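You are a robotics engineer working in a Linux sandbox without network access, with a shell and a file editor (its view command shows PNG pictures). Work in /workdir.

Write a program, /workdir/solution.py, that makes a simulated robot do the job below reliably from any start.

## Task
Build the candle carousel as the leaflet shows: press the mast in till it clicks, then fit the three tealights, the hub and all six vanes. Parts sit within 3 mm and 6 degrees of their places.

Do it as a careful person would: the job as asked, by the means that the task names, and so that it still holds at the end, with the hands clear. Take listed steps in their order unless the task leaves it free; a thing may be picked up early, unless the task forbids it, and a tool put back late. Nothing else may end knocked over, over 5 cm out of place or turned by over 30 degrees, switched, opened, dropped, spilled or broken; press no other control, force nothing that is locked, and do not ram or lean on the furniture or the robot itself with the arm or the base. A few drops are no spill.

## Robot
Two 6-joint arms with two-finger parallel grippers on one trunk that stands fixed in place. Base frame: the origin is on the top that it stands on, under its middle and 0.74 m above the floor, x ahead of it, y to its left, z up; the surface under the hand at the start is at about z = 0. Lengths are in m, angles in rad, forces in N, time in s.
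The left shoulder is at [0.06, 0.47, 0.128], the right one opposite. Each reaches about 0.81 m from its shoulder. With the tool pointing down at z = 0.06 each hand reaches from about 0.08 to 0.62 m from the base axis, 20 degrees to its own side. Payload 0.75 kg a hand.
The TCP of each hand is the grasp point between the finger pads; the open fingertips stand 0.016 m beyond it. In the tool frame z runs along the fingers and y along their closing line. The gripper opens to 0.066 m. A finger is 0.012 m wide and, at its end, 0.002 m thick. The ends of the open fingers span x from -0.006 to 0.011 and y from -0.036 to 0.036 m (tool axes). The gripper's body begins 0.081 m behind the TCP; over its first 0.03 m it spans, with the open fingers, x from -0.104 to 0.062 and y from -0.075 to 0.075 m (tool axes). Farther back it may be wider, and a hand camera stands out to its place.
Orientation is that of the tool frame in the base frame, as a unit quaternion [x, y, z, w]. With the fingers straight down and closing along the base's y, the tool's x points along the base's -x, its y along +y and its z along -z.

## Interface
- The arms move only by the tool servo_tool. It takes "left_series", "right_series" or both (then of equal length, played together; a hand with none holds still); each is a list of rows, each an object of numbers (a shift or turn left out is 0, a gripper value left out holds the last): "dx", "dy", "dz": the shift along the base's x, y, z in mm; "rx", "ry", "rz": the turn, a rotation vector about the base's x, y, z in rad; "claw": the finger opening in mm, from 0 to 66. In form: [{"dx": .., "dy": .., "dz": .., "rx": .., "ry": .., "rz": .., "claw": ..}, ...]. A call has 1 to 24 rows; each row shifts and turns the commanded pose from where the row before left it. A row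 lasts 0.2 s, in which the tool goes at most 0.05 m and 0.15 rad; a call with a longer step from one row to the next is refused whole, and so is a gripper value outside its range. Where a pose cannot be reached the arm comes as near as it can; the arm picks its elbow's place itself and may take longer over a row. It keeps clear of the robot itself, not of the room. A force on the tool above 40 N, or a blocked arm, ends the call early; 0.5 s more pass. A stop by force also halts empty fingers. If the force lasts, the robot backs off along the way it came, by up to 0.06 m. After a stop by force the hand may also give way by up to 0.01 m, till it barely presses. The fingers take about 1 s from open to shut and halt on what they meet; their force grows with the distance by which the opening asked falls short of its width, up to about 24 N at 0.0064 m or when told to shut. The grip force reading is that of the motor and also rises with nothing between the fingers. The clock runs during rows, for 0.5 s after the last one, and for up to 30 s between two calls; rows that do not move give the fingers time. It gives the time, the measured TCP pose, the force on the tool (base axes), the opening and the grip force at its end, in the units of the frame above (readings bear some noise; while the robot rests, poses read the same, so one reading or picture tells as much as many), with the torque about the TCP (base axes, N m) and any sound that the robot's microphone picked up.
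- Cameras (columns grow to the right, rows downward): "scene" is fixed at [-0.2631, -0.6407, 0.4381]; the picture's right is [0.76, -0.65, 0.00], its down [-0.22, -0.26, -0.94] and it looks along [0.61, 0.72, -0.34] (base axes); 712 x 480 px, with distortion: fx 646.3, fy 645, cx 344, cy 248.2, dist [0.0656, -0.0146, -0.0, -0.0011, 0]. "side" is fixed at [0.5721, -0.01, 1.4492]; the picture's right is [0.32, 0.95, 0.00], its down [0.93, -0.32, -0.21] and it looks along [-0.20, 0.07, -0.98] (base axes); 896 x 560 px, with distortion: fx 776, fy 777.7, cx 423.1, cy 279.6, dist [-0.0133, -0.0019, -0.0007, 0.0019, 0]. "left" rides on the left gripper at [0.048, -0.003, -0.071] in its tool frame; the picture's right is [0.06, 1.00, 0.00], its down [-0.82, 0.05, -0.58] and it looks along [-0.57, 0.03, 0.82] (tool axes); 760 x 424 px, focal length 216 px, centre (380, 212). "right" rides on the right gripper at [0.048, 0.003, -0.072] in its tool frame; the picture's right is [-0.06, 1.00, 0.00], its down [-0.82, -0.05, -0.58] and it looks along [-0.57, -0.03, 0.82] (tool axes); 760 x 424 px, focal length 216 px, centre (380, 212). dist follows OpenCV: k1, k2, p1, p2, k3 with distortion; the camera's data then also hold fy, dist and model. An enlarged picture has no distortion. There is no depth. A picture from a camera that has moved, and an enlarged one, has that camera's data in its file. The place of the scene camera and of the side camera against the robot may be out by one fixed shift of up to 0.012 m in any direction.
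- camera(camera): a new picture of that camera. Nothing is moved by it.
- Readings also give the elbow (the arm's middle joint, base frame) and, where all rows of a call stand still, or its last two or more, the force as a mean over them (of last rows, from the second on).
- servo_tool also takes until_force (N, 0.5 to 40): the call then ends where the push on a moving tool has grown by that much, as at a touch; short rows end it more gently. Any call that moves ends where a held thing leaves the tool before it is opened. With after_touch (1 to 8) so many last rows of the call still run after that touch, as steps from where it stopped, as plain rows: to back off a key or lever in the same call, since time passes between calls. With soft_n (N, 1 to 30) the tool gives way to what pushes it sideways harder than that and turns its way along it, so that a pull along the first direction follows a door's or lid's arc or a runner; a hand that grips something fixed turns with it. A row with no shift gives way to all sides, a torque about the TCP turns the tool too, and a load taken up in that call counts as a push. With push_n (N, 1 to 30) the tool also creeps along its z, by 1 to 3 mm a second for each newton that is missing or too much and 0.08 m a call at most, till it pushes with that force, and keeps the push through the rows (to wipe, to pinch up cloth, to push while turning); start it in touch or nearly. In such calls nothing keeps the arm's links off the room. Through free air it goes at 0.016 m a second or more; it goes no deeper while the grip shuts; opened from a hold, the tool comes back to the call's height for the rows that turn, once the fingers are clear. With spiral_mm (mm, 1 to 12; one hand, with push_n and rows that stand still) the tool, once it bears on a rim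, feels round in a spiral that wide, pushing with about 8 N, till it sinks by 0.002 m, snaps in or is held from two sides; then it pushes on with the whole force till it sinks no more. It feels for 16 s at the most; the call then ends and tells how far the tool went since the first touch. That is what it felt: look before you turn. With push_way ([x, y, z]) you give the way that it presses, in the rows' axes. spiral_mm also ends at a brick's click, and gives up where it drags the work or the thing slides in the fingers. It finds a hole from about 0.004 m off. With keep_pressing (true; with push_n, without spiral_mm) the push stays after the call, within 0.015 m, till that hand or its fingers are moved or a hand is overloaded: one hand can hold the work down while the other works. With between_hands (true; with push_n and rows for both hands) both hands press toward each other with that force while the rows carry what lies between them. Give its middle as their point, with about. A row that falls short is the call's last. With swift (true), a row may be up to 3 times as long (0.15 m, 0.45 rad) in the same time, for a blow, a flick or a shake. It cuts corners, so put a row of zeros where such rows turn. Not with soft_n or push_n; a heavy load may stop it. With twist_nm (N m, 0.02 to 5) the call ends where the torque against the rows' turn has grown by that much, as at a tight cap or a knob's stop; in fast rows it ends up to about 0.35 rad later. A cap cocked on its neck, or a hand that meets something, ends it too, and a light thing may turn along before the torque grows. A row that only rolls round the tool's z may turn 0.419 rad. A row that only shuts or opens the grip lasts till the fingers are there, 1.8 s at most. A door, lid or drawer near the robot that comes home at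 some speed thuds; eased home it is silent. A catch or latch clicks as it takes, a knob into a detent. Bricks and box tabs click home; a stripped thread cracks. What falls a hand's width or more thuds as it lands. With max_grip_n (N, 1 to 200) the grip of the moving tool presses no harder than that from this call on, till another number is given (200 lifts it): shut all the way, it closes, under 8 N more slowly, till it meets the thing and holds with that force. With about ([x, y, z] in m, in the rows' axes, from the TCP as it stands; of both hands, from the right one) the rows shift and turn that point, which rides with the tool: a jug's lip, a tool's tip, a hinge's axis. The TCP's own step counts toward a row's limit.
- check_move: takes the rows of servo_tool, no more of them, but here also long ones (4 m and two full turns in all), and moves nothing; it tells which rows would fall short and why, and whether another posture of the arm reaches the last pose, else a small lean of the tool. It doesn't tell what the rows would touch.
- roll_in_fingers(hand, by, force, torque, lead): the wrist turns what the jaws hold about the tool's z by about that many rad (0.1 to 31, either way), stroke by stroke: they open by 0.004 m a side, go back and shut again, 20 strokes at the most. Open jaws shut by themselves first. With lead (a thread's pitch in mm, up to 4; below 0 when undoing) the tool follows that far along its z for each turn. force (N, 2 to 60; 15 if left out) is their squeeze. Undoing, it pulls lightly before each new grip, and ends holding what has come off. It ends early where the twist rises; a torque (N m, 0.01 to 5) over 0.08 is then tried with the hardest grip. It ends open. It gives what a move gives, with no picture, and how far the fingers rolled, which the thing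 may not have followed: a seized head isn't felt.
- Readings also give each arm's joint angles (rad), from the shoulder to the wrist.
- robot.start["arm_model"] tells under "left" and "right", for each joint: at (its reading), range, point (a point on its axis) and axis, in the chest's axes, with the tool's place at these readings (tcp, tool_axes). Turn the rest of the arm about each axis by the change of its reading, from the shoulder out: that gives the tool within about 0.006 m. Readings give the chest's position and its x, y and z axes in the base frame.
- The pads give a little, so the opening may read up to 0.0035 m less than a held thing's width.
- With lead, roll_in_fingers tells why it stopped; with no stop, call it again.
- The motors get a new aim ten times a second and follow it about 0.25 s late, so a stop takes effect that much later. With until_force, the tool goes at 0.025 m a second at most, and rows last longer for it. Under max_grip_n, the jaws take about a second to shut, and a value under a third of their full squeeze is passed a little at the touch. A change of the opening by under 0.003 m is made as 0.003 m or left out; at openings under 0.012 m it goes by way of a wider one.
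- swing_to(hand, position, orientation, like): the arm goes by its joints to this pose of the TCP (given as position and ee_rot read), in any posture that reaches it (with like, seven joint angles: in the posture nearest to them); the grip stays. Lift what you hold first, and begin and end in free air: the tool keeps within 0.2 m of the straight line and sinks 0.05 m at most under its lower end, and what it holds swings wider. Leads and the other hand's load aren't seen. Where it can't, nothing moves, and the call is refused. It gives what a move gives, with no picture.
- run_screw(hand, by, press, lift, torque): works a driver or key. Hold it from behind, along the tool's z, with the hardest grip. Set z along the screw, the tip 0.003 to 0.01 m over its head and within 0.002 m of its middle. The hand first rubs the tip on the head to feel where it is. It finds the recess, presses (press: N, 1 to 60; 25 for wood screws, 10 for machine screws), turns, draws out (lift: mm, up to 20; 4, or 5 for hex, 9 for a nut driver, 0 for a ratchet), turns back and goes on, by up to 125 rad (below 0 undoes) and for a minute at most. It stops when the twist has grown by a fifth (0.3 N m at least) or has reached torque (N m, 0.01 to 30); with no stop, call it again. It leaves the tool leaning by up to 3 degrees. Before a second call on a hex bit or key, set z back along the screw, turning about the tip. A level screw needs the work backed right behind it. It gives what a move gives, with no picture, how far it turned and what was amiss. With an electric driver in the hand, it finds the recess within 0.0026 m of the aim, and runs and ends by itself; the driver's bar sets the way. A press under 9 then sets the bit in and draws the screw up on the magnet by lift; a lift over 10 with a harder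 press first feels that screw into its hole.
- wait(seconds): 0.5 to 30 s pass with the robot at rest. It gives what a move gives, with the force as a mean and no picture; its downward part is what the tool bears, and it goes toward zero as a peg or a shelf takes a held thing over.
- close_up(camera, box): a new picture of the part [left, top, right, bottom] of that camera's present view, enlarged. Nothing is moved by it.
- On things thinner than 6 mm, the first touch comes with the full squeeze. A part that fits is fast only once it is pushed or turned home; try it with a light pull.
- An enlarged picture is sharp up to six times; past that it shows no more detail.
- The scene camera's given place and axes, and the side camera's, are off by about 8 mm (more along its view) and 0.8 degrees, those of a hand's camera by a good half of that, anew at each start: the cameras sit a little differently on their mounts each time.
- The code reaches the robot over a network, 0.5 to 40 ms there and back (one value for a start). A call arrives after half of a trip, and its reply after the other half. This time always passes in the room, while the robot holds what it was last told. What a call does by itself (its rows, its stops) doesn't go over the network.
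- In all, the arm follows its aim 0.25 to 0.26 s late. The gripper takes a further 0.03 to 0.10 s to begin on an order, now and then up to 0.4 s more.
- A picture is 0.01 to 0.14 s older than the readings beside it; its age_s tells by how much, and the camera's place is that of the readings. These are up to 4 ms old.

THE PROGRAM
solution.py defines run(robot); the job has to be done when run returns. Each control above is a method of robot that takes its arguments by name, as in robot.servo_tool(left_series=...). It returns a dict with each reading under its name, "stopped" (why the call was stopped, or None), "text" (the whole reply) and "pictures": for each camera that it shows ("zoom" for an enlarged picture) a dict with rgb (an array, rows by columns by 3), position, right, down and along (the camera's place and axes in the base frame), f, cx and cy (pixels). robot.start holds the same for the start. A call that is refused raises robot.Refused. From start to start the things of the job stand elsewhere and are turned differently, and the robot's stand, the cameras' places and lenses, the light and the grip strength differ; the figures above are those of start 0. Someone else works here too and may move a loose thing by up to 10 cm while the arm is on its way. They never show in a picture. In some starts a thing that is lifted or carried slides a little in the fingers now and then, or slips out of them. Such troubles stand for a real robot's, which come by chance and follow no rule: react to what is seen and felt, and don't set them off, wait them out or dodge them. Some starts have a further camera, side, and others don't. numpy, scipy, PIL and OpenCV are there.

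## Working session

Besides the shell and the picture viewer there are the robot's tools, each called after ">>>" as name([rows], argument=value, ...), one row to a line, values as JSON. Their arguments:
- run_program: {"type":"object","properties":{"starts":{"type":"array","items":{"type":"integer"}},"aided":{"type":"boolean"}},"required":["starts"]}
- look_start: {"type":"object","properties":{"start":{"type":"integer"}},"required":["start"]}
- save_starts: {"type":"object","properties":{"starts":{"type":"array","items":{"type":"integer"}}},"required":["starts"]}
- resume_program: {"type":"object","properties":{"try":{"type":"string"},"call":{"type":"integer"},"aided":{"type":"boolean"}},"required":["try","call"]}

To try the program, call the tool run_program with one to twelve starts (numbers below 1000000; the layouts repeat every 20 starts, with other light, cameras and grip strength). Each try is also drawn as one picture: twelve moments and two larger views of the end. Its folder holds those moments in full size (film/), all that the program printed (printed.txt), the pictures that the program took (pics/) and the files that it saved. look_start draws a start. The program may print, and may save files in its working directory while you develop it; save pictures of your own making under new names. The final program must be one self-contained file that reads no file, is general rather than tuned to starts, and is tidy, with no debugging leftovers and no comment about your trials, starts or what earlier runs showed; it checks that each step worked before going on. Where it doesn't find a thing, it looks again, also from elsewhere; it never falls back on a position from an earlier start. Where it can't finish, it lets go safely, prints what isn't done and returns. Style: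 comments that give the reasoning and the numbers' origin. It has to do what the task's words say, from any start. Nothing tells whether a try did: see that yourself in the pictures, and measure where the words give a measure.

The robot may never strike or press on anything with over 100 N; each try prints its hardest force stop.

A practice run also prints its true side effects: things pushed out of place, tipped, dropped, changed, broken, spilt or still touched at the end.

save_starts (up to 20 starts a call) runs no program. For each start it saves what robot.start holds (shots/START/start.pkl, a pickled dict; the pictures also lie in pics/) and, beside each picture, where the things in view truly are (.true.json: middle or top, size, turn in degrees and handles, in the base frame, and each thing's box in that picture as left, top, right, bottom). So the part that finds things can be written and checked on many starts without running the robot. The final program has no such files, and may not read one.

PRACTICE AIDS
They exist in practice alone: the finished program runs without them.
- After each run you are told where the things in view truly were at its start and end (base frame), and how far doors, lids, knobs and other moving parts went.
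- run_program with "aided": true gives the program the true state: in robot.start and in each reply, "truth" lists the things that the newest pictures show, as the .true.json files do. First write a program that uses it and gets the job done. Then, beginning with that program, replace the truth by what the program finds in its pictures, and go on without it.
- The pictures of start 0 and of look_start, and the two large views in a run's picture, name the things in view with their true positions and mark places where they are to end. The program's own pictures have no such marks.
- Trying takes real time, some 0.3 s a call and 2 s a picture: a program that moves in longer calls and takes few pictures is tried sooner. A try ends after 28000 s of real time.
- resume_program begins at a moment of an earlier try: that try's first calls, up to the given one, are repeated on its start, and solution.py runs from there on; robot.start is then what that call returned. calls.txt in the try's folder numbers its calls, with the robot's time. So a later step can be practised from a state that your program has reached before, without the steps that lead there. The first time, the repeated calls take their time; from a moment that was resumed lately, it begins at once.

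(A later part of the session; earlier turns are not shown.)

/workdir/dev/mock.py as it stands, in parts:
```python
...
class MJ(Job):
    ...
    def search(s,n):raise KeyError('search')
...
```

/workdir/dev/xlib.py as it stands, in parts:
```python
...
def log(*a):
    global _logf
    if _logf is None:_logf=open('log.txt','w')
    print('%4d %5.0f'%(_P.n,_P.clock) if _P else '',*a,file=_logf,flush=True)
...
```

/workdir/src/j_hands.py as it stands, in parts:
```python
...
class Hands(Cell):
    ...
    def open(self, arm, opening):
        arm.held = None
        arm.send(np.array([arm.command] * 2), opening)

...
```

```bash
cd /workdir; cat src/f_scene.py; cat dev/t67.py
```

```text
# --------------------------------------------------------------------------
# What stands where, how near an arm comes to it, and routes around it
# --------------------------------------------------------------------------

ROUTE_MARGIN = 0.016
ROWS_PER_RAD = np.array([11, 11, 10, 7, 7, 7])      # roughly, from the row limits and each joint's lever
# Balls (link, x, y, z, radius in mm) that cover an arm; those of the fingers move with the opening.
ARM_BALLS = ([(0, 0, 0, 200, 40), (0, 30, 0, 290, 50), (1, 0, 0, 0, 55), (2, 0, 0, 0, 45)]
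             + [(1, 0, 0, z, 42) for z in (60, 120, 180, 240)]
             + [(3, 0, 0, -160, 45), (3, -4, 0, -125, 42), (3, 51, 0, -86, 20), (3, -80, 0, -111, 38)]
             + [(3, x, y, -94, 27) for x in (-22, 14) for y in (-58, -20, 20, 58)])
LINK_BALLS = 9     # the first nine are the arm without its hand
FINGER_BALLS = [(3, 2, 10, 7), (2, 5, 0, 9), (1, 9, -13, 13), (0, 13, -30, 19), (-12, 18, -54, 18), (14, 18, -54, 18),
                (1, 19, -72, 22)]


def arm_balls(arm, q, opening=None, loaded=True):
    """Centres and radii of the balls around an arm and what it holds, for stacked angles."""
    half = (arm.opening if opening is None else opening) / 2 / MM
    balls = ARM_BALLS + [(3, x, side * (y + half), z, r) for x, y, z, r in FINGER_BALLS for side in (1, -1)]
    if arm.held and loaded:
        balls = balls + [(3, *point, 4) for point in apply(arm.grip, arm.held.shape.outposts()) / MM]
    balls = np.array(balls, float)
    poses = links(arm.calibration.base, q)[..., balls[:, 0].astype(int), :3, :]
    return (poses @ np.c_[balls[:, 1:4] * MM, np.ones(len(balls))][..., None])[..., 0], balls[:, 4] * MM


def leaflet_gap(points):
    """Distance from the leaflet, which leans away by 30 degrees behind the board, wherever along it it stands."""
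    x, y, z = np.moveaxis(points, -1, 0)
    return np.maximum(np.maximum((0.165 - x) * 0.87 + z * 0.49, z - 0.27), np.abs(y) - 0.27)


class Scene:
    def __init__(self, arms):
        self.arms = arms
        self.board = Thing("board", BOARD, np.eye(4))
        self.blocks = Thing("blocks", BLOCKS, np.eye(4))
        self.base = Thing("base", BASE, BASE_POSE)
        self.parts = [Thing("mast", MAST, shift(STAND[0] * MM, STAND[1] * MM, 0.013))]      # first sought in its stand
        self._cloud = None, None
        self.rng = np.random.default_rng(0)

    @property
    def fixed(self):
        return [self.board, self.blocks, self.base]

    @property
    def things(self):
        return self.fixed + self.parts

    def seated(self, name):
        return [p for p in self.parts if p.name == name and p.seat]

    def loose(self, name=None):
        return [p for p in self.standing()[1:] if name in (None, p.name) and not p.seat]

    def rotor(self):
        """The hub on its needle, and the vanes that turn with it."""
        return self.seated("hub") + self.seated("vane")

    def reseat(self):
        """Put what is assembled back on its true place, which the last look may have seen a millimetre off."""
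        self.base.pose = BASE_POSE
        for part in self.seated("mast") + self.seated("tealight") + self.rotor():
            part.pose = part.seat.pose

    def spin_rotor(self, angle):
        seat = self.seated("hub")[0].seat
        seat.local = seat.local @ turn(Z, angle)
        self.reseat()

    def note_spin(self):
        """Take the hub's turn, as just seen, for that of its seat."""
        hub = self.seated("hub")[0]
        hub.seat.local = shift(*hub.seat.local[:3, 3]) @ turn(Z, yaw(hub.pose))

    def standing(self):
        """The small things that are in nobody's hand."""
        return [self.blocks] + [p for p in self.parts if all(p is not arm.held for arm in self.arms)]

    def floor_gap(self, points):
        """Distance from the table, the board and the base."""
        z = points[..., 2]
        board = np.maximum((np.abs(points[..., :2]) - BOARD_HALF).max(-1), z - BOARD_TOP)
        base = np.maximum(np.linalg.norm(points[..., :2] - self.base.pose[:2, 3], axis=-1) - BASE_RADIUS * MM,
                          z - BOARD_TOP - BASE_HEIGHT * MM)
        return np.minimum(np.minimum(z, board), base)

    def room_gap(self, points):
        """Distance from all big things: also the leaflet, the walls, the robot's trunk and the arms' feet."""
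        walls = (TABLE_HALF[1] + 0.005 - np.abs(points[..., 1]), TABLE_HALF[0] - points[..., 0])
        gap = np.min([self.floor_gap(points), leaflet_gap(points), *walls], axis=0)
        feet = [arm.calibration.base[:2, 3] for arm in self.arms]
        posts = [(foot, radius, top) for foot in feet for radius, top in ((0.112, 0.025), (0.08, 0.17))]
        for centre, radius, top in posts + [(sum(feet) / 2 - [0.06, 0], 0.055, 1.0)]:
            away = np.linalg.norm(points[..., :2] - centre, axis=-1) - radius
            gap = np.minimum(gap, np.maximum(away, points[..., 2] - top))
        return gap

    def cloud(self):
        standing = self.standing()
        key = b"".join(t.pose.tobytes() for t in standing)
        if key != self._cloud[0]:
            self._cloud = key, cKDTree(np.vstack([apply(t.pose, t.shape.skin(4)[0]) for t in standing]))
        return self._cloud[1]

    def arm_gap(self, arm, q, opening=None, other=True, loaded=True):
        """How near the whole arm comes to anything, for stacked angles; coarse and on the safe side."""
        centres, radii = arm_balls(arm, q, opening, loaded)
        gaps = np.minimum(self.room_gap(centres), 0.1)
        low = centres[..., 2] - radii < 0.24
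        gaps[low] = np.minimum(gaps[low], self.cloud().query(centres[low], distance_upper_bound=0.08)[0] - 1 * MM)
        gaps = np.minimum((gaps - radii).min(-1), self_gap(q - arm.calibration.offsets) + ROUTE_MARGIN)
        if other:
            gaps = np.minimum(gaps, ball_gap(centres, radii, *arm_balls(arm.other, arm.other.q)))
        return gaps

    def link_gap(self, arm, q):
        """How near an arm comes to the room and the mast, leaving out its hand."""
        centres, radii = arm_balls(arm, q)
        centres, radii = centres[..., :LINK_BALLS, :], radii[:LINK_BALLS]
        return (np.minimum(self.room_gap(centres), self.cloud().query(centres)[0]) - radii).min(-1)

    def hand_gap(self, tool, opening, things):
        """How near a hand comes to the room and to some things; good to about a millimetre."""
        fingers = fingers_shape(round(opening / MM))
        corners = apply(tool, np.vstack([fingers.corners, GRIPPER.corners]))
        gap = min(self.room_gap(corners).min(), self.floor_gap(apply(tool, fingers.skin(9)[0])).min(), 0.03)
        back = inverse(tool)
        for thing in things:
            if gap < 0:
                break
            gap = min(gap, gap_to_hand(back @ thing.pose, thing.shape, fingers, gap))
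        return gap

    def route(self, arm, goal, opening=None, other=True):
        """Way points from where the arm is to the goal's angles; None if no way is found."""
        ends = np.array([arm.q, goal])
        end_balls = arm_balls(arm, ends, opening)[0]
        end_gaps = self.arm_gap(arm, ends, opening, other)

        def advance(a, b):
            """The last free angles on the straight way from a to b; b itself if all are free."""
            q = np.linspace(a, b, 3 + int(4 * np.linalg.norm((b - a) * ROWS_PER_RAD)))
            # Near its ends a route may be as tight as they are, but it has to get clear soon.
            away = np.linalg.norm(arm_balls(arm, q, opening)[0][:, None] - end_balls, axis=-1).max(-1)
            needed = np.minimum(ROUTE_MARGIN, (end_gaps - 1.5 * MM + 0.15 * away).min(-1))
            count = np.cumprod(self.arm_gap(arm, q, opening, other) >= needed).sum()
            return b if count == len(q) else q[max(count - 3, 0)]

        if advance(ends[0], goal) is goal:
            return [goal]
        # The obvious detours, up or back from either end, are tried first.
        detours = arm.angles(np.array([shift(z=up) @ pose @ shift(z=-back) for pose in arm.tool(ends) for up, back in
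                                       ((0.03, 0), (0.07, 0), (0.13, 0), (0.2, 0), (0, 0.04), (0.06, 0.05), (0, 0.09))]))
        detours = detours[~np.isnan(detours).any(1)]
        ways = []
        for _ in range(4):
            way = grow_trees(ends, self.rng.permutation(detours), advance, self.rng, 150 if ways else 500)
            if way:
                ways.append(straightened(straightened(way[::-1], advance)[::-1], advance))
        return min(ways, key=lambda way: sum(3 + np.linalg.norm(np.diff(way, axis=0) * ROWS_PER_RAD, axis=1)))[1:] if ways else None


def grow_trees(ends, detours, advance, rng, rounds):
    """A way between two sets of angles, by two random trees that grow toward each other (RRT-Connect)."""
    trees = [[[end]] for end in ends]       # each node is kept as the whole way to it

    def grow(tree, target):
        way = tree[np.argmin(np.linalg.norm((np.array([way[-1] for way in tree]) - target) * ROWS_PER_RAD, axis=1))]
        tree.append(way + [advance(way[-1], target)])
        return tree[-1]

    for count in range(rounds):
        tree, other = trees[count % 2], trees[1 - count % 2]
        if count // 2 < len(detours):
            target = detours[count // 2]
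        else:
            around = tree[rng.integers(len(tree))][-1] if count % 4 < 2 else ends[0] + rng.random() * (ends[1] - ends[0])
            target = around + rng.uniform(0.3, 1.6) * rng.normal([0, -0.15, -0.05, 0, 0, 0], [0.25, 0.25, 0.25, 0.2, 0.3, 0.2])
            target = np.clip(target, np.maximum(LOWEST + 2 * END_MARGIN, [-9, -9, 0.5, -9, 0.3, -9]), HIGHEST - 2 * END_MARGIN)
        way = grow(tree, target)
        rest = grow(other, way[-1])
        if rest[-1] is way[-1]:
            return (way + rest[-2::-1])[::1 - 2 * (count % 2)]
    return None


def straightened(way, advance):
    """A way with its corners cut: from each point on to the farthest one that can be reached straight."""
    points = [a + share * (b - a) for a, b in zip(way, way[1:]) for share in (0, 0.25, 0.5, 0.75)] + [way[-1]]
    kept = [0]
    while kept[-1] < len(points) - 1:
        kept.append(next(k for k in range(len(points) - 1, kept[-1], -1)
                         if k == kept[-1] + 1 or advance(points[kept[-1]], points[k]) is points[k]))
    return [points[k] for k in kept]


def ball_gap(centres, radii, other_centres, other_radii):
    square = (stack_dot(centres, centres)[..., None] + stack_dot(other_centres, other_centres)[..., None, :]
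              - 2 * centres @ np.swapaxes(other_centres, -1, -2))
    return (np.sqrt(np.maximum(square, 0)) - radii[:, None] - other_radii).min((-1, -2))


def gap_to_hand(pose, shape, fingers, enough):
    """Distance of a shape (posed in the tool frame) from the hand; `enough` if it is farther than that."""
    middle = np.array([-0.02, 0, -0.07])
    if np.linalg.norm(apply(pose, shape.centre) - middle) > shape.radius + 0.13 + enough:
        return enough
    points = apply(pose, np.vstack([shape.skin(3)[0], shape.corners]))
    gap = enough
    for hand, doubt in ((fingers, 0), (GRIPPER, 4 * MM)):     # the gripper's body is known less well
        reach = gap + doubt
        near = points[np.all((points > hand.corners.min(0) - reach) & (points < hand.corners.max(0) + reach), axis=1)]
        if len(near):
            gap = min(gap, hand.distance(near).min() - doubt)
    tips = fingers.corners[fingers.corners[:, 2] > 0]
    return min(gap, shape.distance(apply(inverse(pose), tips)).min())
import re,glob,sys,numpy as np,collections
R=collections.defaultdict(list)
for d in sys.argv[1:]:
    L=open(d+'/log.txt',errors='replace').read().split('\n')
    for i,l in enumerate(L):
        m=re.search(r'refit (\w+) share ([\d.]+) (\d+) \[(.*)\]',l)
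        if not m:continue
        e=re.search(r'view (\d+) ERR \[(.*?)\] yaw (\S+) tilt (\S+)/(\d+)',L[i+1])
        if not e:continue
        kind='pick' if 'PLAN' in L[i-1] else 'aim' if 'DELIVER' in L[i-1] and 'MEET' not in L[i-1] else 'meet' if 'DELIVER' in L[i-1] else 'held' if 'shut on' in L[i-1] else 'other'
        R[m.group(1),kind].append((float(m.group(2)),int(m.group(3)),np.linalg.norm(np.array(e.group(2).split(),float)),abs(float(e.group(4))-float(e.group(5))),np.linalg.norm(np.array(m.group(4).split(),float)[:3]),d[-2:],e.group(1)))
for k,v in sorted(R.items()):
    s=np.array([x[0] for x in v]);er=np.array([x[2] for x in v])
    print(k,len(v),'share pct',np.percentile(s,[1,5,25,50]).round(2),'err',np.percentile(er,[50,90,99]).round(1))
    if k[1]!='other':
        print('   low:',' '.join('%.2f/%d:e%.1f,t%.0f(%s:%s)'%(x[0],x[1],x[2],x[3],x[5],x[6]) for x in sorted(v)[:7]))
        print('   moved:',' '.join('m%.1f s%.2f:e%.1f(%s:%s)'%(x[4],x[0],x[2],x[5],x[6]) for x in sorted(v,key=lambda x:-x[4])[:6]))
```

```bash
cd /workdir; grep -an "" runs/031_start69/log.txt | sed -n '38,150p' | cut -c1-190 | grep -av "File\|\^\^\|raise \|Traceback\|self\.\|^[0-9]*:$"; sed -n '60,75p;145,155p' runs/031_start69/calls.txt | cut -c1-200
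```

```text
38:  45    73    view 2 ERR [-0.3 -2.5 32.3] yaw 0.0 tilt 1.1/3 true [ 72. 153.  89.] -101
39:  45    73 DELIVER mast l w12 lean-1 c0.00 -> l w12 lean0 c0.46 on base yaw -60 spin 0
40:  47    76 refit mast share 0.40 224 [11.45 -1.88  2.36 -1.56  0.73  0.21]
41:  47    76    view 3 ERR [-24.1   3.   27.2] yaw 0.0 tilt 1.7/29 true [26. -2. 97.] -135
42:  47    76 show [ 0.52  0.83  1.    1.31  1.52 -2.87]
43:  49    79 refit mast share 0.12 202 [-1.03  2.88  2.78 -8.1  -6.38  1.79]
44:  49    79    view 4 ERR [-24.    3.4  27.2] yaw 0.0 tilt 1.9/29 true [26. -3. 97.] -136
45:  49    79 refit base share 0.92 185 [-0.02  0.39 -0.65  0.04  0.02  0.01]
46:  49    79    view 5 ERR [-0.   0.4 -0.6] yaw 0.0 tilt 0.0/0 true [-10.   0.  19.] -90
47:  50    80 lowered to 30 [-0.18  0.66 -2.53] [5.4, -8.7, 1.0]
48:  55    85 lowered to 17 [-0.72 -0.31  0.33] [-3.7, 3.5, 0.5]
49:  56    86 lowered to 7 [ 0.47 -0.01  2.13] [1.2, -1.9, 1.7]
50:  57    88 lowered to -1 [ 1.09 -0.54  0.27] [1.1, -2.1, 2.6]
51:  64    98 STATE mast0 call 64
52:  64    98 PLAN mast [-10.     0.34  89.35] l w12 lean0 c0.38 -> l w12 lean0 c0.38 on base yaw -90 spin 0
53:  66   102 refit mast share 0.26 223 [-1.57 -6.2   0.18 -1.41 -0.19 -0.13]
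54:  66   102    view 6 ERR [-63.   27.3  54.4] yaw -0.0 tilt 0.0/90 true [ 53. -27.  35.] 81
64:<run_path>.Lost: the mast is not where it was
66:  66   102 STATE mast0 call 66
67:  70   106 mast [0.91 0.87] share 0.50 [117.96 -37.48  36.1 ]
68:  70   106 found [('mast', array([ 64.6 , -29.17,  36.05]))] hints []
69:  70   106 STATE mast0 call 70
70:  70   106 PLAN mast [ 64.6  -29.17  36.05] l w12 lean27 c1.43 -> l w12 lean90 c1.48 on base yaw -90 spin 0
71:  74   117 refit mast share 0.63 228 [-0.06 -0.4   0.1  -0.09 -0.12  0.84]
72:  74   117    view 7 ERR [11.8 -1.5  1.3] yaw 0.0 tilt 90.9/90 true [ 53. -27.  35.] 81
73:  81   124 at grasp [-0.51  0.3  -0.42]
74:  82   125 shut on 12.0 of 12.5 33.0
75:  85   127 refit mast share 0.57 211 [-0.15 -0.42  0.32  0.19  1.2  -0.91]
76:  85   127    view 8 ERR [11.7 -2.9 -0.6] yaw 0.0 tilt 92.3/90 true [ 52. -26.  61.] 81
77:  85   127 DELIVER mast l w12 lean-1 c0.00 -> l w12 lean91 c0.55 on base yaw -90 spin 0
78:  88   136 refit mast share 0.77 145 [-0.09  0.13  0.01 -0.55  0.58 -0.03]
79:  88   136    view 9 ERR [-0.1  0.3 12.3] yaw -0.0 tilt 1.3/177 true [-11.   0. 108.] -16
80:  88   136 refit base share 0.91 57 [ 0.16 -0.49 -0.08 -0.06 -0.07 -0.17]
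81:  88   136    view 10 ERR [ 0.1 -0.5 -0.1] yaw -0.2 tilt 0.1/0 true [-10.   0.  19.] -90
82:  89   137 lowered to 17 [ 0.3   0.14 -1.11] [-3.3, 1.0, 0.9]
83:  90   139 lowered to 7 [0.28 0.59 3.61] [-3.1, 1.4, 6.6]
84:  91   140 lowered to -1 [ 1.01 -1.97 11.73] [-4.4, 1.8, 12.6]
85:  93   142 refit mast share 0.63 150 [-0.34  0.12  0.02 -0.23  0.13 -0.01]
86:  93   142    view 11 ERR [ 0.2  0.1 12.6] yaw -0.0 tilt 2.3/177 true [-9.  1. 96.] -16
87:  93   142 show [0.8  0.29 1.45 0.68 0.91 0.5 ]
88:  95   145 refit mast share 0.46 225 [-0.    1.73 -0.75 -0.95  0.84  0.14]
89:  95   145    view 12 ERR [ 1.   3.2 12.1] yaw -0.0 tilt 3.4/177 true [-9.  1. 96.] -16
90:  96   145 refit mast share 0.61 223 [-0.21 -0.35  0.18  0.6  -0.38 -0.41]
91:  96   145    view 13 ERR [ 0.3  2.  12.3] yaw -0.0 tilt 2.7/177 true [-9.  1. 96.] -16
92:  96   145 refit base share 0.89 53 [ 0.2  -0.42 -0.18 -0.04 -0.06 -0.13]
93:  96   145    view 14 ERR [ 0.2 -0.4 -0.2] yaw -0.1 tilt 0.1/0 true [-10.   0.  19.] -90
94: 100   148 lowered to 17 [-0.3   0.39 -0.24] [3.7, -1.2, -4.5]
95: 101   150 lowered to 7 [ 0.74 -0.38  3.33] [-1.0, 1.9, 6.5]
96: 102   152 lowered to -1 [ 0.84 -3.51 11.14] [-3.2, 2.5, 13.6]
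97: 104   153 refit mast share 0.66 156 [-0.36  0.16  0.02 -0.16  0.25 -0.04]
98: 104   153    view 15 ERR [ 0.3 -0.5 11.6] yaw -0.0 tilt 1.1/179 true [-9. -1. 99.] -16
99: 104   153 show [0.8  0.28 1.46 0.68 0.91 0.5 ]
100: 106   154 refit mast share 0.51 223 [ 0.79  0.71 -0.93  0.04 -0.17  0.13]
101: 106   154    view 16 ERR [ 0.8  0.3 10.6] yaw -0.0 tilt 1.0/179 true [-9. -1. 99.] -16
102: 107   154 refit mast share 0.63 226 [-0.73  0.16  0.44  0.56  0.05  0.21]
103: 107   154    view 17 ERR [ 0.1 -0.2 11.1] yaw -0.0 tilt 0.4/179 true [-9. -1. 99.] -16
104: 107   154 refit base share 0.92 53 [ 0.3  -0.68 -0.18 -0.07 -0.05 -0.22]
105: 107   154    view 18 ERR [ 0.3 -0.7 -0.2] yaw -0.2 tilt 0.1/0 true [-10.   0.  19.] -90
106: 108   155 lowered to 17 [-0.7  -0.03 -0.86] [-3.7, 2.0, 1.1]
107: 109   157 lowered to 7 [ 0.25 -1.01  2.72] [-4.5, 3.0, 6.2]
108: 110   158 lowered to -1 [ 1.01 -5.36 10.43] [-3.8, 3.0, 13.7]
109: 112   160 refit mast share 0.70 154 [ 0.13  3.87  3.28  1.76  0.16 -0.15]
110: 112   160    view 19 ERR [-0.3 -0.  14.6] yaw -0.0 tilt 1.4/176 true [-8. -2. 98.] -17
111: 112   160 show [0.8  0.28 1.45 0.68 0.92 0.5 ]
112: 114   161 refit mast share 0.47 228 [ 0.21  3.26 -1.55  0.84  1.01  0.43]
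113: 114   161    view 20 ERR [ 1.2  2.2 13. ] yaw -0.0 tilt 2.5/176 true [-8. -2. 98.] -17
114: 115   161 refit mast share 0.64 228 [-0.73 -5.13 -1.75 -1.57 -0.93  1.72]
115: 115   161    view 21 ERR [-0.6 -0.9 11.3] yaw -0.0 tilt 0.7/176 true [-8. -2. 98.] -17
116: 115   161 refit base share 0.89 53 [ 0.25 -0.38 -0.14 -0.09 -0.02 -0.13]
117: 115   161    view 22 ERR [ 0.2 -0.4 -0.1] yaw -0.1 tilt 0.1/0 true [-10.   0.  19.] -90
118: 120   166 lowered to 17 [-0.19  0.78 -1.25] [6.3, -3.0, -4.5]
119: 121   167 lowered to 7 [-0.35 -0.03  2.57] [-3.5, 2.1, 6.7]
120: 122   169 lowered to -1 [-0.14 -3.5  10.42] [-4.3, 2.0, 14.6]
130:<run_path>.Trouble: the mast doesn't go in
132: 124   171 STATE mast0 call 124
133: 125   171 refit mast share 0.63 220 [-0.27  0.06 -0.02  0.01  0.31  0.04]
134: 125   171    view 23 ERR [-0.3 -0.9 10.9] yaw -0.0 tilt 0.8/177 true [ -8.  -1. 118.] -20
135: 125   171 DELIVER mast l w12 lean-1 c0.00 -> l w12 lean91 c0.87 on base yaw -60 spin 0
136: 127   174 refit mast share 0.71 154 [-0.18  0.05 -0.07 -0.59 -0.14 -0.04]
137: 127   174    view 24 ERR [-0.1 -1.2 11.3] yaw -0.0 tilt 0.8/176 true [-11.   2. 106.] 9
138: 127   174 show [0.81 0.28 1.44 0.67 0.93 0.52]
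139: 129   175 refit mast share 0.47 222 [-0.66  0.8  -0.14 -0.7   1.15  0.01]
140: 129   175    view 25 ERR [ 0.4  0.7 11. ] yaw -0.0 tilt 0.8/176 true [-11.   2. 106.] 9
141: 130   175 refit mast share 0.56 225 [ 0.62 -0.16  1.02  1.33 -1.12 -0.3 ]
142: 130   175    view 26 ERR [-0.4 -1.2 12. ] yaw -0.0 tilt 1.0/176 true [-11.   2. 106.] 9
143: 130   175 refit base share 0.91 56 [ 0.63 -0.54  0.32 -0.11 -0.06 -0.1 ]
144: 130   175    view 27 ERR [ 0.6 -0.5  0.3] yaw -0.1 tilt 0.1/0 true [-10.   0.  19.] -90
145: 135   180 lowered to 17 [ 1.95 -3.81  8.31] [0.8, -2.1, 17.8]
146: 136   182 lowered to 7 [ 3.12 -5.93 17.2 ] [0.1, -1.5, 24.5]
147: 138   183 refit mast share 0.66 153 [-0.58  0.03  0.03 -2.21 -0.24 -0.03]
148: 138   183    view 28 ERR [-0.1 -1.1 10.1] yaw -0.0 tilt 4.3/174 true [ -9.   0. 104.] 10
149: 138   183 show [0.8  0.28 1.45 0.68 0.92 0.51]
150: 140   185 refit mast share 0.40 224 [-5.71  3.14  0.82  3.79  4.11 -0.17]
60 93.7 s servo_tool
61 94.4 s swing_to
62 95.7 s servo_tool
63 96.9 s servo_tool
64 98.0 s servo_tool
65 101.9 s servo_tool
66 101.9 s close_up
67 103.3 s servo_tool
68 103.3 s camera
69 106.1 s servo_tool
70 106.1 s camera
71 112.5 s servo_tool
72 114.2 s servo_tool
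73 116.8 s servo_tool
74 116.8 s close_up
75 118.0 s servo_tool
145 189.7 s servo_tool
146 191.2 s servo_tool
147 192.5 s servo_tool
148 194.4 s servo_tool
149 196.3 s servo_tool
150 198.3 s servo_tool
151 199.0 s swing_to
152 200.1 s servo_tool
153 201.2 s servo_tool
154 202.3 s servo_tool
155 205.4 s servo_tool
```

```bash
cd /workdir; cat > dev/t77.py <<'E'
import re,glob,sys,numpy as np,collections
R=collections.defaultdict(list)
for d in sys.argv[1:]:
    L=open(d+'/log.txt',errors='replace').read().split('\n')
    for i,l in enumerate(L):
        m=re.search(r'refit (\w+) share ([\d.]+) (\d+) \[(.*)\]',l)
        if not m:continue
        e=re.search(r'view (\d+) ERR \[(.*?)\] yaw (\S+) tilt (\S+)/(\d+)',L[i+1])
        if not e:continue
        p=L[i-1]
        kind='pick' if 'PLAN' in p else 'aim' if 'DELIVER' in p and 'MEET' not in p else 'meet' if 'DELIVER' in p else 'held' if 'shut on' in p else 'show' if ' show ' in p else 'inseat' if 'lowered' in p else 'other'
        R[m.group(1),kind].append((float(m.group(2)),int(m.group(3)),np.linalg.norm(np.array(e.group(2).split(),float)),abs(float(e.group(4))-float(e.group(5))),np.linalg.norm(np.array(m.group(4).split(),float)[:3]),d[-2:],e.group(1)))
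for k,v in sorted(R.items()):
    if k[1]=='other' or k[0]=='base':continue
    good=[x for x in v if x[2]<4 and x[3]<8];bad=[x for x in v if not(x[2]<4 and x[3]<8)]
    print(k,len(good),'good lowest',np.sort([x[0] for x in good])[:6],'bad',len(bad),np.sort([x[0] for x in bad])[::-1][:10])
E
python3 dev/t77.py runs/02[459]_* runs/031_*; grep -ah "shut on" runs/02[459]_*/log.txt runs/031_*/log.txt | awk '{print $7, $5}' | sort -n | awk '{a[$1]=a[$1]" "$2} END{for(k in a){n=split(a[k],v," ");print k,n,v[1],v[int(n/2)+1],v[n]}}' | sort -n
```

```text
('hub', 'aim') 42 good lowest [0.94 0.94 0.95 0.95 0.95 0.96] bad 0 []
('hub', 'held') 42 good lowest [0.95 0.97 0.98 0.98 0.98 0.99] bad 0 []
('hub', 'inseat') 15 good lowest [0.94 0.96 0.97 0.97 0.98 0.98] bad 0 []
('hub', 'pick') 42 good lowest [0.98 0.98 0.99 0.99 0.99 0.99] bad 3 [0.17 0.07 0.  ]
('hub', 'show') 7 good lowest [0.76 0.79 0.86 0.89 0.9  0.9 ] bad 0 []
('mast', 'aim') 41 good lowest [0.76 0.77 0.78 0.78 0.79 0.79] bad 4 [0.78 0.77 0.71 0.4 ]
('mast', 'held') 42 good lowest [0.84 0.87 0.89 0.89 0.9  0.91] bad 2 [0.65 0.57]
('mast', 'inseat') 1 good lowest [0.84] bad 4 [0.7  0.66 0.66 0.63]
('mast', 'pick') 43 good lowest [0.89 0.9  0.9  0.9  0.91 0.91] bad 3 [0.63 0.26 0.16]
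('mast', 'show') 4 good lowest [0.79 0.8  0.92 0.96] bad 6 [0.51 0.47 0.47 0.46 0.4  0.12]
('tealight', 'aim') 165 good lowest [0.51 0.54 0.6  0.61 0.61 0.62] bad 0 []
('tealight', 'held') 164 good lowest [0.59 0.61 0.62 0.62 0.62 0.63] bad 1 [0.65]
('tealight', 'inseat') 119 good lowest [0.59 0.6  0.61 0.61 0.63 0.63] bad 10 [0.84 0.84 0.84 0.83 0.79 0.78 0.78 0.77 0.75 0.72]
('tealight', 'pick') 165 good lowest [0.51 0.52 0.52 0.52 0.53 0.53] bad 9 [0.75 0.71 0.67 0.66 0.21 0.15 0.11 0.08 0.03]
('tealight', 'show') 5 good lowest [0.49 0.54 0.55 0.55 0.59] bad 3 [0.79 0.77 0.67]
('vane', 'aim') 256 good lowest [0.7  0.72 0.73 0.75 0.76 0.76] bad 0 []
('vane', 'held') 467 good lowest [0.46 0.59 0.61 0.61 0.63 0.63] bad 0 []
('vane', 'inseat') 92 good lowest [0.72 0.75 0.79 0.81 0.82 0.83] bad 1 [0.89]
('vane', 'meet') 219 good lowest [0.59 0.64 0.66 0.68 0.69 0.69] bad 2 [0.89 0.49]
('vane', 'pick') 270 good lowest [0.66 0.71 0.72 0.75 0.75 0.76] bad 4 [0.94 0.55 0.46 0.07]
('vane', 'show') 37 good lowest [0.73 0.74 0.74 0.75 0.77 0.77] bad 0 []
1.7 146 0.7 0.8 1.2
5.0 6 3.7 3.8 3.9
7.0 14 0.0 5.8 6.0
8.9 253 7.7 7.9 8.4
12.5 44 11.5 11.9 12.1
13.4 27 12.7 12.9 13.2
14.4 1 7.8 7.8 7.8
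15.0 42 13.6 13.9 14.2
15.4 10 12.8 13.0 14.9
16.1 12 15.0 15.2 15.6
38.6 156 36.7 37.0 37.4
43.0 9 41.2 41.3 41.3
```

```bash
cd /workdir; cat >> dev/t77.py <<'E'
for k in [('tealight','inseat'),('tealight','pick'),('tealight','show'),('tealight','held'),('vane','meet'),('vane','pick'),('vane','inseat'),('mast','aim')]:
    print(k,' '.join('%.2f/%d:e%.1f,t%.0f(%s:%s)'%(x[0],x[1],x[2],x[3],x[5],x[6]) for x in R[k] if not(x[2]<4 and x[3]<8)))
E
python3 dev/t77.py runs/02[459]_* runs/031_* | tail -8
```

```text
('tealight', 'inseat') 0.79/289:e4.4,t21(40:23) 0.78/276:e0.6,t18(41:15) 0.84/268:e1.1,t10(54:10) 0.84/288:e0.5,t10(61:20) 0.75/276:e2.2,t21(62:27) 0.84/130:e14.2,t7(65:13) 0.77/288:e1.0,t13(67:15) 0.78/282:e1.7,t17(71:20) 0.72/285:e0.6,t16(75:15) 0.83/295:e1.3,t17(76:27)
('tealight', 'pick') 0.15/311:e94.6,t14(45:6) 0.75/283:e5.0,t2(51:6) 0.67/295:e4.5,t2(56:11) 0.08/302:e86.5,t0(63:11) 0.03/295:e91.1,t0(70:6) 0.66/295:e4.2,t2(73:6) 0.21/294:e29.8,t1(78:6) 0.71/294:e4.4,t2(79:6) 0.11/294:e97.7,t12(79:18)
('tealight', 'show') 0.79/243:e9.3,t1(64:16) 0.67/256:e4.0,t1(68:11) 0.77/243:e7.1,t1(68:18)
('tealight', 'held') 0.65/280:e4.4,t0(56:12)
('vane', 'meet') 0.89/175:e4.1,t0(51:33) 0.49/238:e7.8,t11(62:83)
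('vane', 'pick') 0.55/277:e10.2,t141(57:49) 0.07/198:e53.2,t159(59:35) 0.46/269:e31.1,t54(63:112) 0.94/211:e5.2,t2(74:74)
('vane', 'inseat') 0.89/80:e4.2,t1(86:53)
('mast', 'aim') 0.40/224:e36.5,t27(69:3) 0.77/145:e12.3,t176(69:9) 0.71/154:e11.4,t175(69:24) 0.78/193:e5.1,t0(76:3)
```

```bash
cd /workdir; for x in 024_start40:23 024_start41:15 029_start62:27 029_start65:13 029_start64:16 031_start76:3; do d=runs/${x%%:*}; n=${x##*:}; echo "== $x"; grep -aB5 -A5 -E "view $n ERR" $d/log.txt | cut -c1-150; done
```

```text
== 024_start40:23
 120   201 refit base share 0.82 125 [ 0.38  0.13 -0.53 -0.03 -0.06  0.01]
 120   201    view 22 ERR [ 0.4  0.1 -0.5] yaw 0.0 tilt 0.1/0 true [-10.   0.  19.] -90
 122   203 lowered to 9 [ 0.73 -0.07 -0.65] [ 0.38 -0.21 -0.16] [-6.9, 10.7, -1.3]
 123   205 lowered to -1 [ 0.32 -0.07  2.3 ] [ 0.21 -0.2  -0.11] [4.1, -5.8, 10.9]
 127   208 refit tealight share 0.79 289 [  2.93  -3.49   5.13 -18.88  -8.96   0.55]
 127   208    view 23 ERR [1.1 0.1 4.3] yaw -0.1 tilt 20.9/0 true [ 15. -43.  35.] 31
 127   208 off seat tealight [ 4.61 20.9 ] [  2.93  -3.49   5.13 -18.88  -8.96   0.55]
 129   213 refit tealight share 0.66 504 [ 0.98 -0.01 -0.23  0.34 -0.1   0.19]
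 129   213    view 24 ERR [ 1.  -0.4 -0.2] yaw -0.8 tilt 0.4/0 true [ 15. -43.  35.] 31
 129   213 off seat tealight [0.99 0.4 ] [ 0.98 -0.01 -0.23  0.34 -0.1   0.19]
 129   213 STATE tealight3 call 129
== 024_start41:15
 101   148 refit base share 0.93 137 [ 0.34  0.1  -0.36  0.07  0.05  0.14]
 101   148    view 14 ERR [ 0.4  0.1 -0.4] yaw 0.1 tilt 0.1/0 true [-10.   0.  19.] -90
 102   150 lowered to 9 [ 0.07 -0.04  1.38] [ 0.16 -0.31 -0.27] [-1.3, 1.4, 1.0]
 103   151 lowered to -1 [-0.22 -1.3   1.54] [-0.28 -0.21  0.21] [0.2, -0.6, 4.8]
 107   155 refit tealight share 0.78 276 [  1.32  -4.4    1.14 -17.01  -7.25  -1.  ]
 107   155    view 15 ERR [-0.1  0.4  0.5] yaw -2.4 tilt 18.5/0 true [15. 42. 35.] 150
 107   155 off seat tealight [ 1.02 18.52] [  1.32  -4.4    1.14 -17.01  -7.25  -1.  ]
 109   160 refit tealight share 0.77 519 [-0.03 -1.34 -0.24 -0.06 -0.33  0.42]
 109   160    view 16 ERR [-0.1 -0.  -0.2] yaw 0.4 tilt 0.3/0 true [15. 42. 35.] 150
 109   160 off seat tealight [1.36 0.54] [-0.03 -1.34 -0.24 -0.06 -0.33  0.42]
 109   160 STATE tealight2 call 109
== 029_start62:27
 165   265 refit base share 0.88 121 [ 0.22 -0.01 -0.48  0.06  0.01 -0.06]
 165   265    view 26 ERR [ 0.2 -0.  -0.5] yaw -0.1 tilt 0.1/0 true [-10.   0.  19.] -90
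 170   270 lowered to 9 [ 0.45  0.13 -1.41] [3.9, -4.3, -1.6]
 171   272 lowered to -1 [ 0.93 -0.66  1.82] [-0.1, -0.6, 4.5]
 175   276 refit tealight share 0.75 276 [ 2.27  2.94  2.71 20.43 -3.7  -1.04]
 175   276    view 27 ERR [ 0.5 -0.9  1.9] yaw -2.3 tilt 20.8/0 true [16. 43. 35.] 150
 175   276 off seat tealight [ 2.82 20.79] [ 2.27  2.94  2.71 20.43 -3.7  -1.04]
 177   281 refit tealight share 0.69 496 [ 1.4  -0.78 -0.09 -0.11 -0.38  0.6 ]
 177   281    view 28 ERR [ 0.3 -0.5 -0.1] yaw 0.6 tilt 0.4/0 true [16. 43. 35.] 150
 177   281 off seat tealight [1.52 0.72] [ 1.4  -0.78 -0.09 -0.11 -0.38  0.6 ]
 177   281 STATE tealight3 call 177
== 029_start65:13
  83   120 refit base share 0.90 241 [ 0.14  0.65 -0.5  -0.15 -0.11  0.1 ]
  83   120    view 12 ERR [ 0.1  0.7 -0.5] yaw 0.1 tilt 0.2/0 true [-10.   0.  19.] -90
  85   122 lowered to 9 [-0.58 -0.38 -0.52] [-0.9, 0.8, 1.2]
  86   124 lowered to -1 [-0.4  -0.71  2.03] [-1.2, 4.1, 9.1]
  90   128 refit tealight share 0.84 130 [  5.69  -7.65 -11.01   3.84   5.88  -0.36]
  90   128    view 13 ERR [  5.9  -6.5 -11.1] yaw -1.2 tilt 7.0/0 true [-59.  -2.  35.] -89
  90   128 off seat tealight [15.55  7.03] [  5.69  -7.65 -11.01   3.84   5.88  -0.36]
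  93   135 refit tealight share 0.70 490 [ 0.64 -1.87 -0.6  -0.97  0.16  0.83]
  93   135    view 14 ERR [-0.3  0.3 -0.6] yaw -0.2 tilt 1.0/0 true [-59.  -2.  35.] -89
  93   135 off seat tealight [1.9  1.28] [ 0.64 -1.87 -0.6  -0.97  0.16  0.83]
  93   135 STATE tealight1 call 93
== 029_start64:16
  96   140 DELIVER tealight l w39 lean-1 c0.00 -> l w39 lean9 c0.67 on base yaw 60 spin 0
  99   148 refit tealight share 0.77 282 [-0.1   0.23  0.81  1.53  0.89 -0.4 ]
  99   148    view 15 ERR [ 0.  -1.1  0.6] yaw 0.5 tilt 1.8/2 true [13. 44. 56.] 149
  99   148 show [ 0.45  0.69  1.19  1.06  1.46 -2.13]
 101   153 refit tealight share 0.79 243 [-5.22  7.59 -1.75  0.55  1.16  2.63]
 101   153    view 16 ERR [-5.5  7.3 -1.7] yaw 3.2 tilt 3.3/2 true [13. 44. 54.] 149
 102   153 refit tealight share 0.81 282 [ 5.16 -7.57  1.73 -0.99 -0.84 -2.2 ]
 102   153    view 17 ERR [-0.5 -0.1  0. ] yaw 1.0 tilt 2.0/2 true [13. 44. 54.] 149
 102   153 refit base share 0.83 121 [-0.26 -0.94 -0.28  0.04  0.01 -0.02]
 102   153    view 18 ERR [-0.3 -0.9 -0.3] yaw -0.0 tilt 0.0/0 true [-10.   0.  19.] -90
 107   158 lowered to 9 [-0.22 -0.02 -0.54] [5.8, -7.9, -0.9]
== 031_start76:3
  39    68 shut on 12.0 of 12.5 33.2
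  42    71 refit mast share 0.96 217 [-0.12 -0.02  0.08 -0.06  0.01  0.34]
  42    71    view 2 ERR [0.8 0.5 1.6] yaw 0.0 tilt 0.6/0 true [ 71. 150. 119.] -91
  42    71 DELIVER mast l w12 lean-1 c0.00 -> l w12 lean0 c0.38 on base yaw -120 spin 0
  45    79 refit mast share 0.78 193 [ 0.06  0.56 -0.33  1.01  0.38 -0.19]
  45    79    view 3 ERR [ 0.4 -2.   4.7] yaw 0.0 tilt 0.9/1 true [ -8.   3. 117.] 145
  45    79 refit base share 0.94 192 [ 0.19  0.17 -0.88  0.04 -0.04 -0.07]
  45    79    view 4 ERR [ 0.2  0.2 -0.9] yaw -0.1 tilt 0.1/0 true [-10.   0.  19.] -90
  47    81 lowered to 17 [-0.32 -0.59  0.37] [0.6, -0.3, -5.1]
  48    83 lowered to 7 [-1.17 -0.11  1.35] [5.9, -6.9, 1.1]
  49    84 lowered to -1 [ 1.43 -3.03  7.29] [3.3, -3.9, 14.5]
```

```bash
cd /workdir; ls runs/010_start0 runs/031_start69; ls dev | tr '\n' ' '; cat dev/dv2.py dev/vw.py; grep -an "mast \[\|found\|absent" runs/031_start69/log.txt | cut -c1-220; grep -a "refit mast" runs/031_start69/log.txt | tail -12 | cut -c1-60
```

```text
runs/010_start0:
calls.txt
film
film.png
pics
printed.txt
solution.py
survey.pkl

runs/031_start69:
calls.txt
film
film.png
log.txt
pics
printed.txt
solution.py
state_hub1.pkl
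state_mast0.pkl
state_mast1.pkl
state_survey.pkl
state_tealight1.pkl
state_tealight2.pkl
state_tealight3.pkl
state_vane1.pkl
state_vane2.pkl
state_vane3.pkl
state_vane4.pkl
state_vane5.pkl
state_vane6.pkl
views
__pycache__ bench.py build.py cm_lab.pkl dv.py dv2.py ed.py errs.py k0.py k1.py ld.py lg.sh mk.sh mock.py off.py pm.py sheet.py sv.py t1.py t10.py t11.py t12.py t13.py t14.py t15.py t16.py t17.py t18.py t2.py t20.py t21.py t22.py t23.py t24.py t25.py t26.py t27.py t28.py t3.py t30.py t31.py t32.py t33.py t34.py t35.py t36.py t37.py t38.py t39.py t4.py t40.py t41.py t43.py t44.py t45.py t46.py t47.py t5.py t50.py t51.py t52.py t53.py t54.py t55.py t6.py t60.py t61.py t62.py t63.py t64.py t65.py t66.py t67.py t68.py t69.py t7.py t70.py t71.py t72.py t73.py t74.py t75.py t76.py t77.py t8.py t9.py tr.sh vw.py wd.py x_1.py x_2.py x_20.py x_3.py x_4.py x_5.py x_6.py x_7.py x_8.py x_body.py x_ctrl.py x_ctrl2.py x_full.py x_show.py x_survey.py xlib.py """load all src modules (or up to a letter) into the caller's namespace"""
import sys,glob,pickle,time,json
sys.path.insert(0,'/workdir/dev')
from dv import *
for f in sorted(glob.glob('/workdir/src/*.py')):exec(compile(open(f).read(),f,'exec'),globals())
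G=globals()
def save(ims,cols=2,w=760,labels=None,name='a'): sheet(ims,f'/workdir/v/{name}.png',cols,w,labels)
def log(*a): print(*a)
def keep(*a,**k): pass
"""python3 dev/vw.py run_dir n[:i] ... [-raw] -> v/a.png"""
exec(open('/workdir/dev/sv.py').read())
ALL=dict(SHAPES,board=BOARD,blocks=BLOCKS,base=BASE)
def loadv(d,n):
    D=pickle.load(open(f'{d}/views/{int(n):03d}.pkl','rb'));T=[]
    for t in D['things']:
        x=Thing(t['name'],ALL[t['name']],t['pose']);x.__dict__.update(t);T.append(x)
    return [undump(v) for v in D['views']],T,T[D['index']]
if __name__=='__main__':
    a=[x for x in sys.argv[2:] if x[0]!='-'];ims=[];L=[];d=sys.argv[1]
    for s in a:
        if '/' in s:d=s;continue
        V,T,t=loadv(d,s.split(':')[0])
        for v in ([V[int(s.split(':')[1])]] if ':' in s else V):
            ims.append(v.rgb if '-raw' in sys.argv else overlay(G,v,T[1:],T));L.append(s)
    c=3 if '-3' in sys.argv else 2
    save(ims,min(c,len(ims)),760 if c==2 else 520,L)
30:  34    53 found [('tealight', array([-109.43,  390.64,   20.86])), ('tealight', array([-130.15,  118.2 ,   20.67])), ('tealight', array([-58.69, 246.9 ,  20.68])), ('vane', array([-154.21, -367.55,   14.68])), ('vane
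32:  34    53 PLAN mast [ 70. 150.  88.] l w12 lean0 c0.35 -> l w12 lean0 c0.38 on base yaw -90 spin 0
52:  64    98 PLAN mast [-10.     0.34  89.35] l w12 lean0 c0.38 -> l w12 lean0 c0.38 on base yaw -90 spin 0
67:  70   106 mast [0.91 0.87] share 0.50 [117.96 -37.48  36.1 ]
68:  70   106 found [('mast', array([ 64.6 , -29.17,  36.05]))] hints []
70:  70   106 PLAN mast [ 64.6  -29.17  36.05] l w12 lean27 c1.43 -> l w12 lean90 c1.48 on base yaw -90 spin 0
159: 154   202 PLAN mast [-9.35 -0.22 90.19] l w12 lean0 c0.42 -> l w12 lean0 c0.41 on base yaw -120 spin 0
174: 162   222 mast [0.95 1.33] share 0.83 [  15.86 -152.01   16.87]
175: 162   222 found [('mast', array([ -0.8 , -81.51,  36.31]))] hints []
177: 162   222 PLAN mast [ -0.8  -81.51  36.31] l w12 lean47 c1.41 -> l w12 lean30 c0.49 on base yaw -90 spin 0
195: 186   257 off seat mast [1.21 0.43] [-0.28  0.55  0.37 -0.43 -0.02 -0.31]
 129   175 refit mast share 0.47 222 [-0.66  0.8  -0.14 -0.7
 130   175 refit mast share 0.56 225 [ 0.62 -0.16  1.02  1.3
 138   183 refit mast share 0.66 153 [-0.58  0.03  0.03 -2.2
 140   185 refit mast share 0.40 224 [-5.71  3.14  0.82  3.7
 158   217 refit mast share 0.16 227 [-3.31 -4.52 -0.12 -0.9
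 165   231 refit mast share 0.92 232 [-0.36 -0.43  0.1   0.2
 172   238 refit mast share 0.92 225 [ 0.05 -0.88  0.36  0.2
 175   245 refit mast share 0.91 180 [ 0.1  -0.11 -0.22 -0.2
 186   257 refit mast share 0.92 228 [-0.28  0.55  0.37 -0.4
 270   373 refit mast share 0.77 224 [ 4.16  3.95  0.79  1.0
 279   384 refit mast share 0.74 222 [ 4.01  2.71 -0.91  0.3
 288   392 refit mast share 0.54 225 [ 0.04  0.93 -0.03  0.0
```

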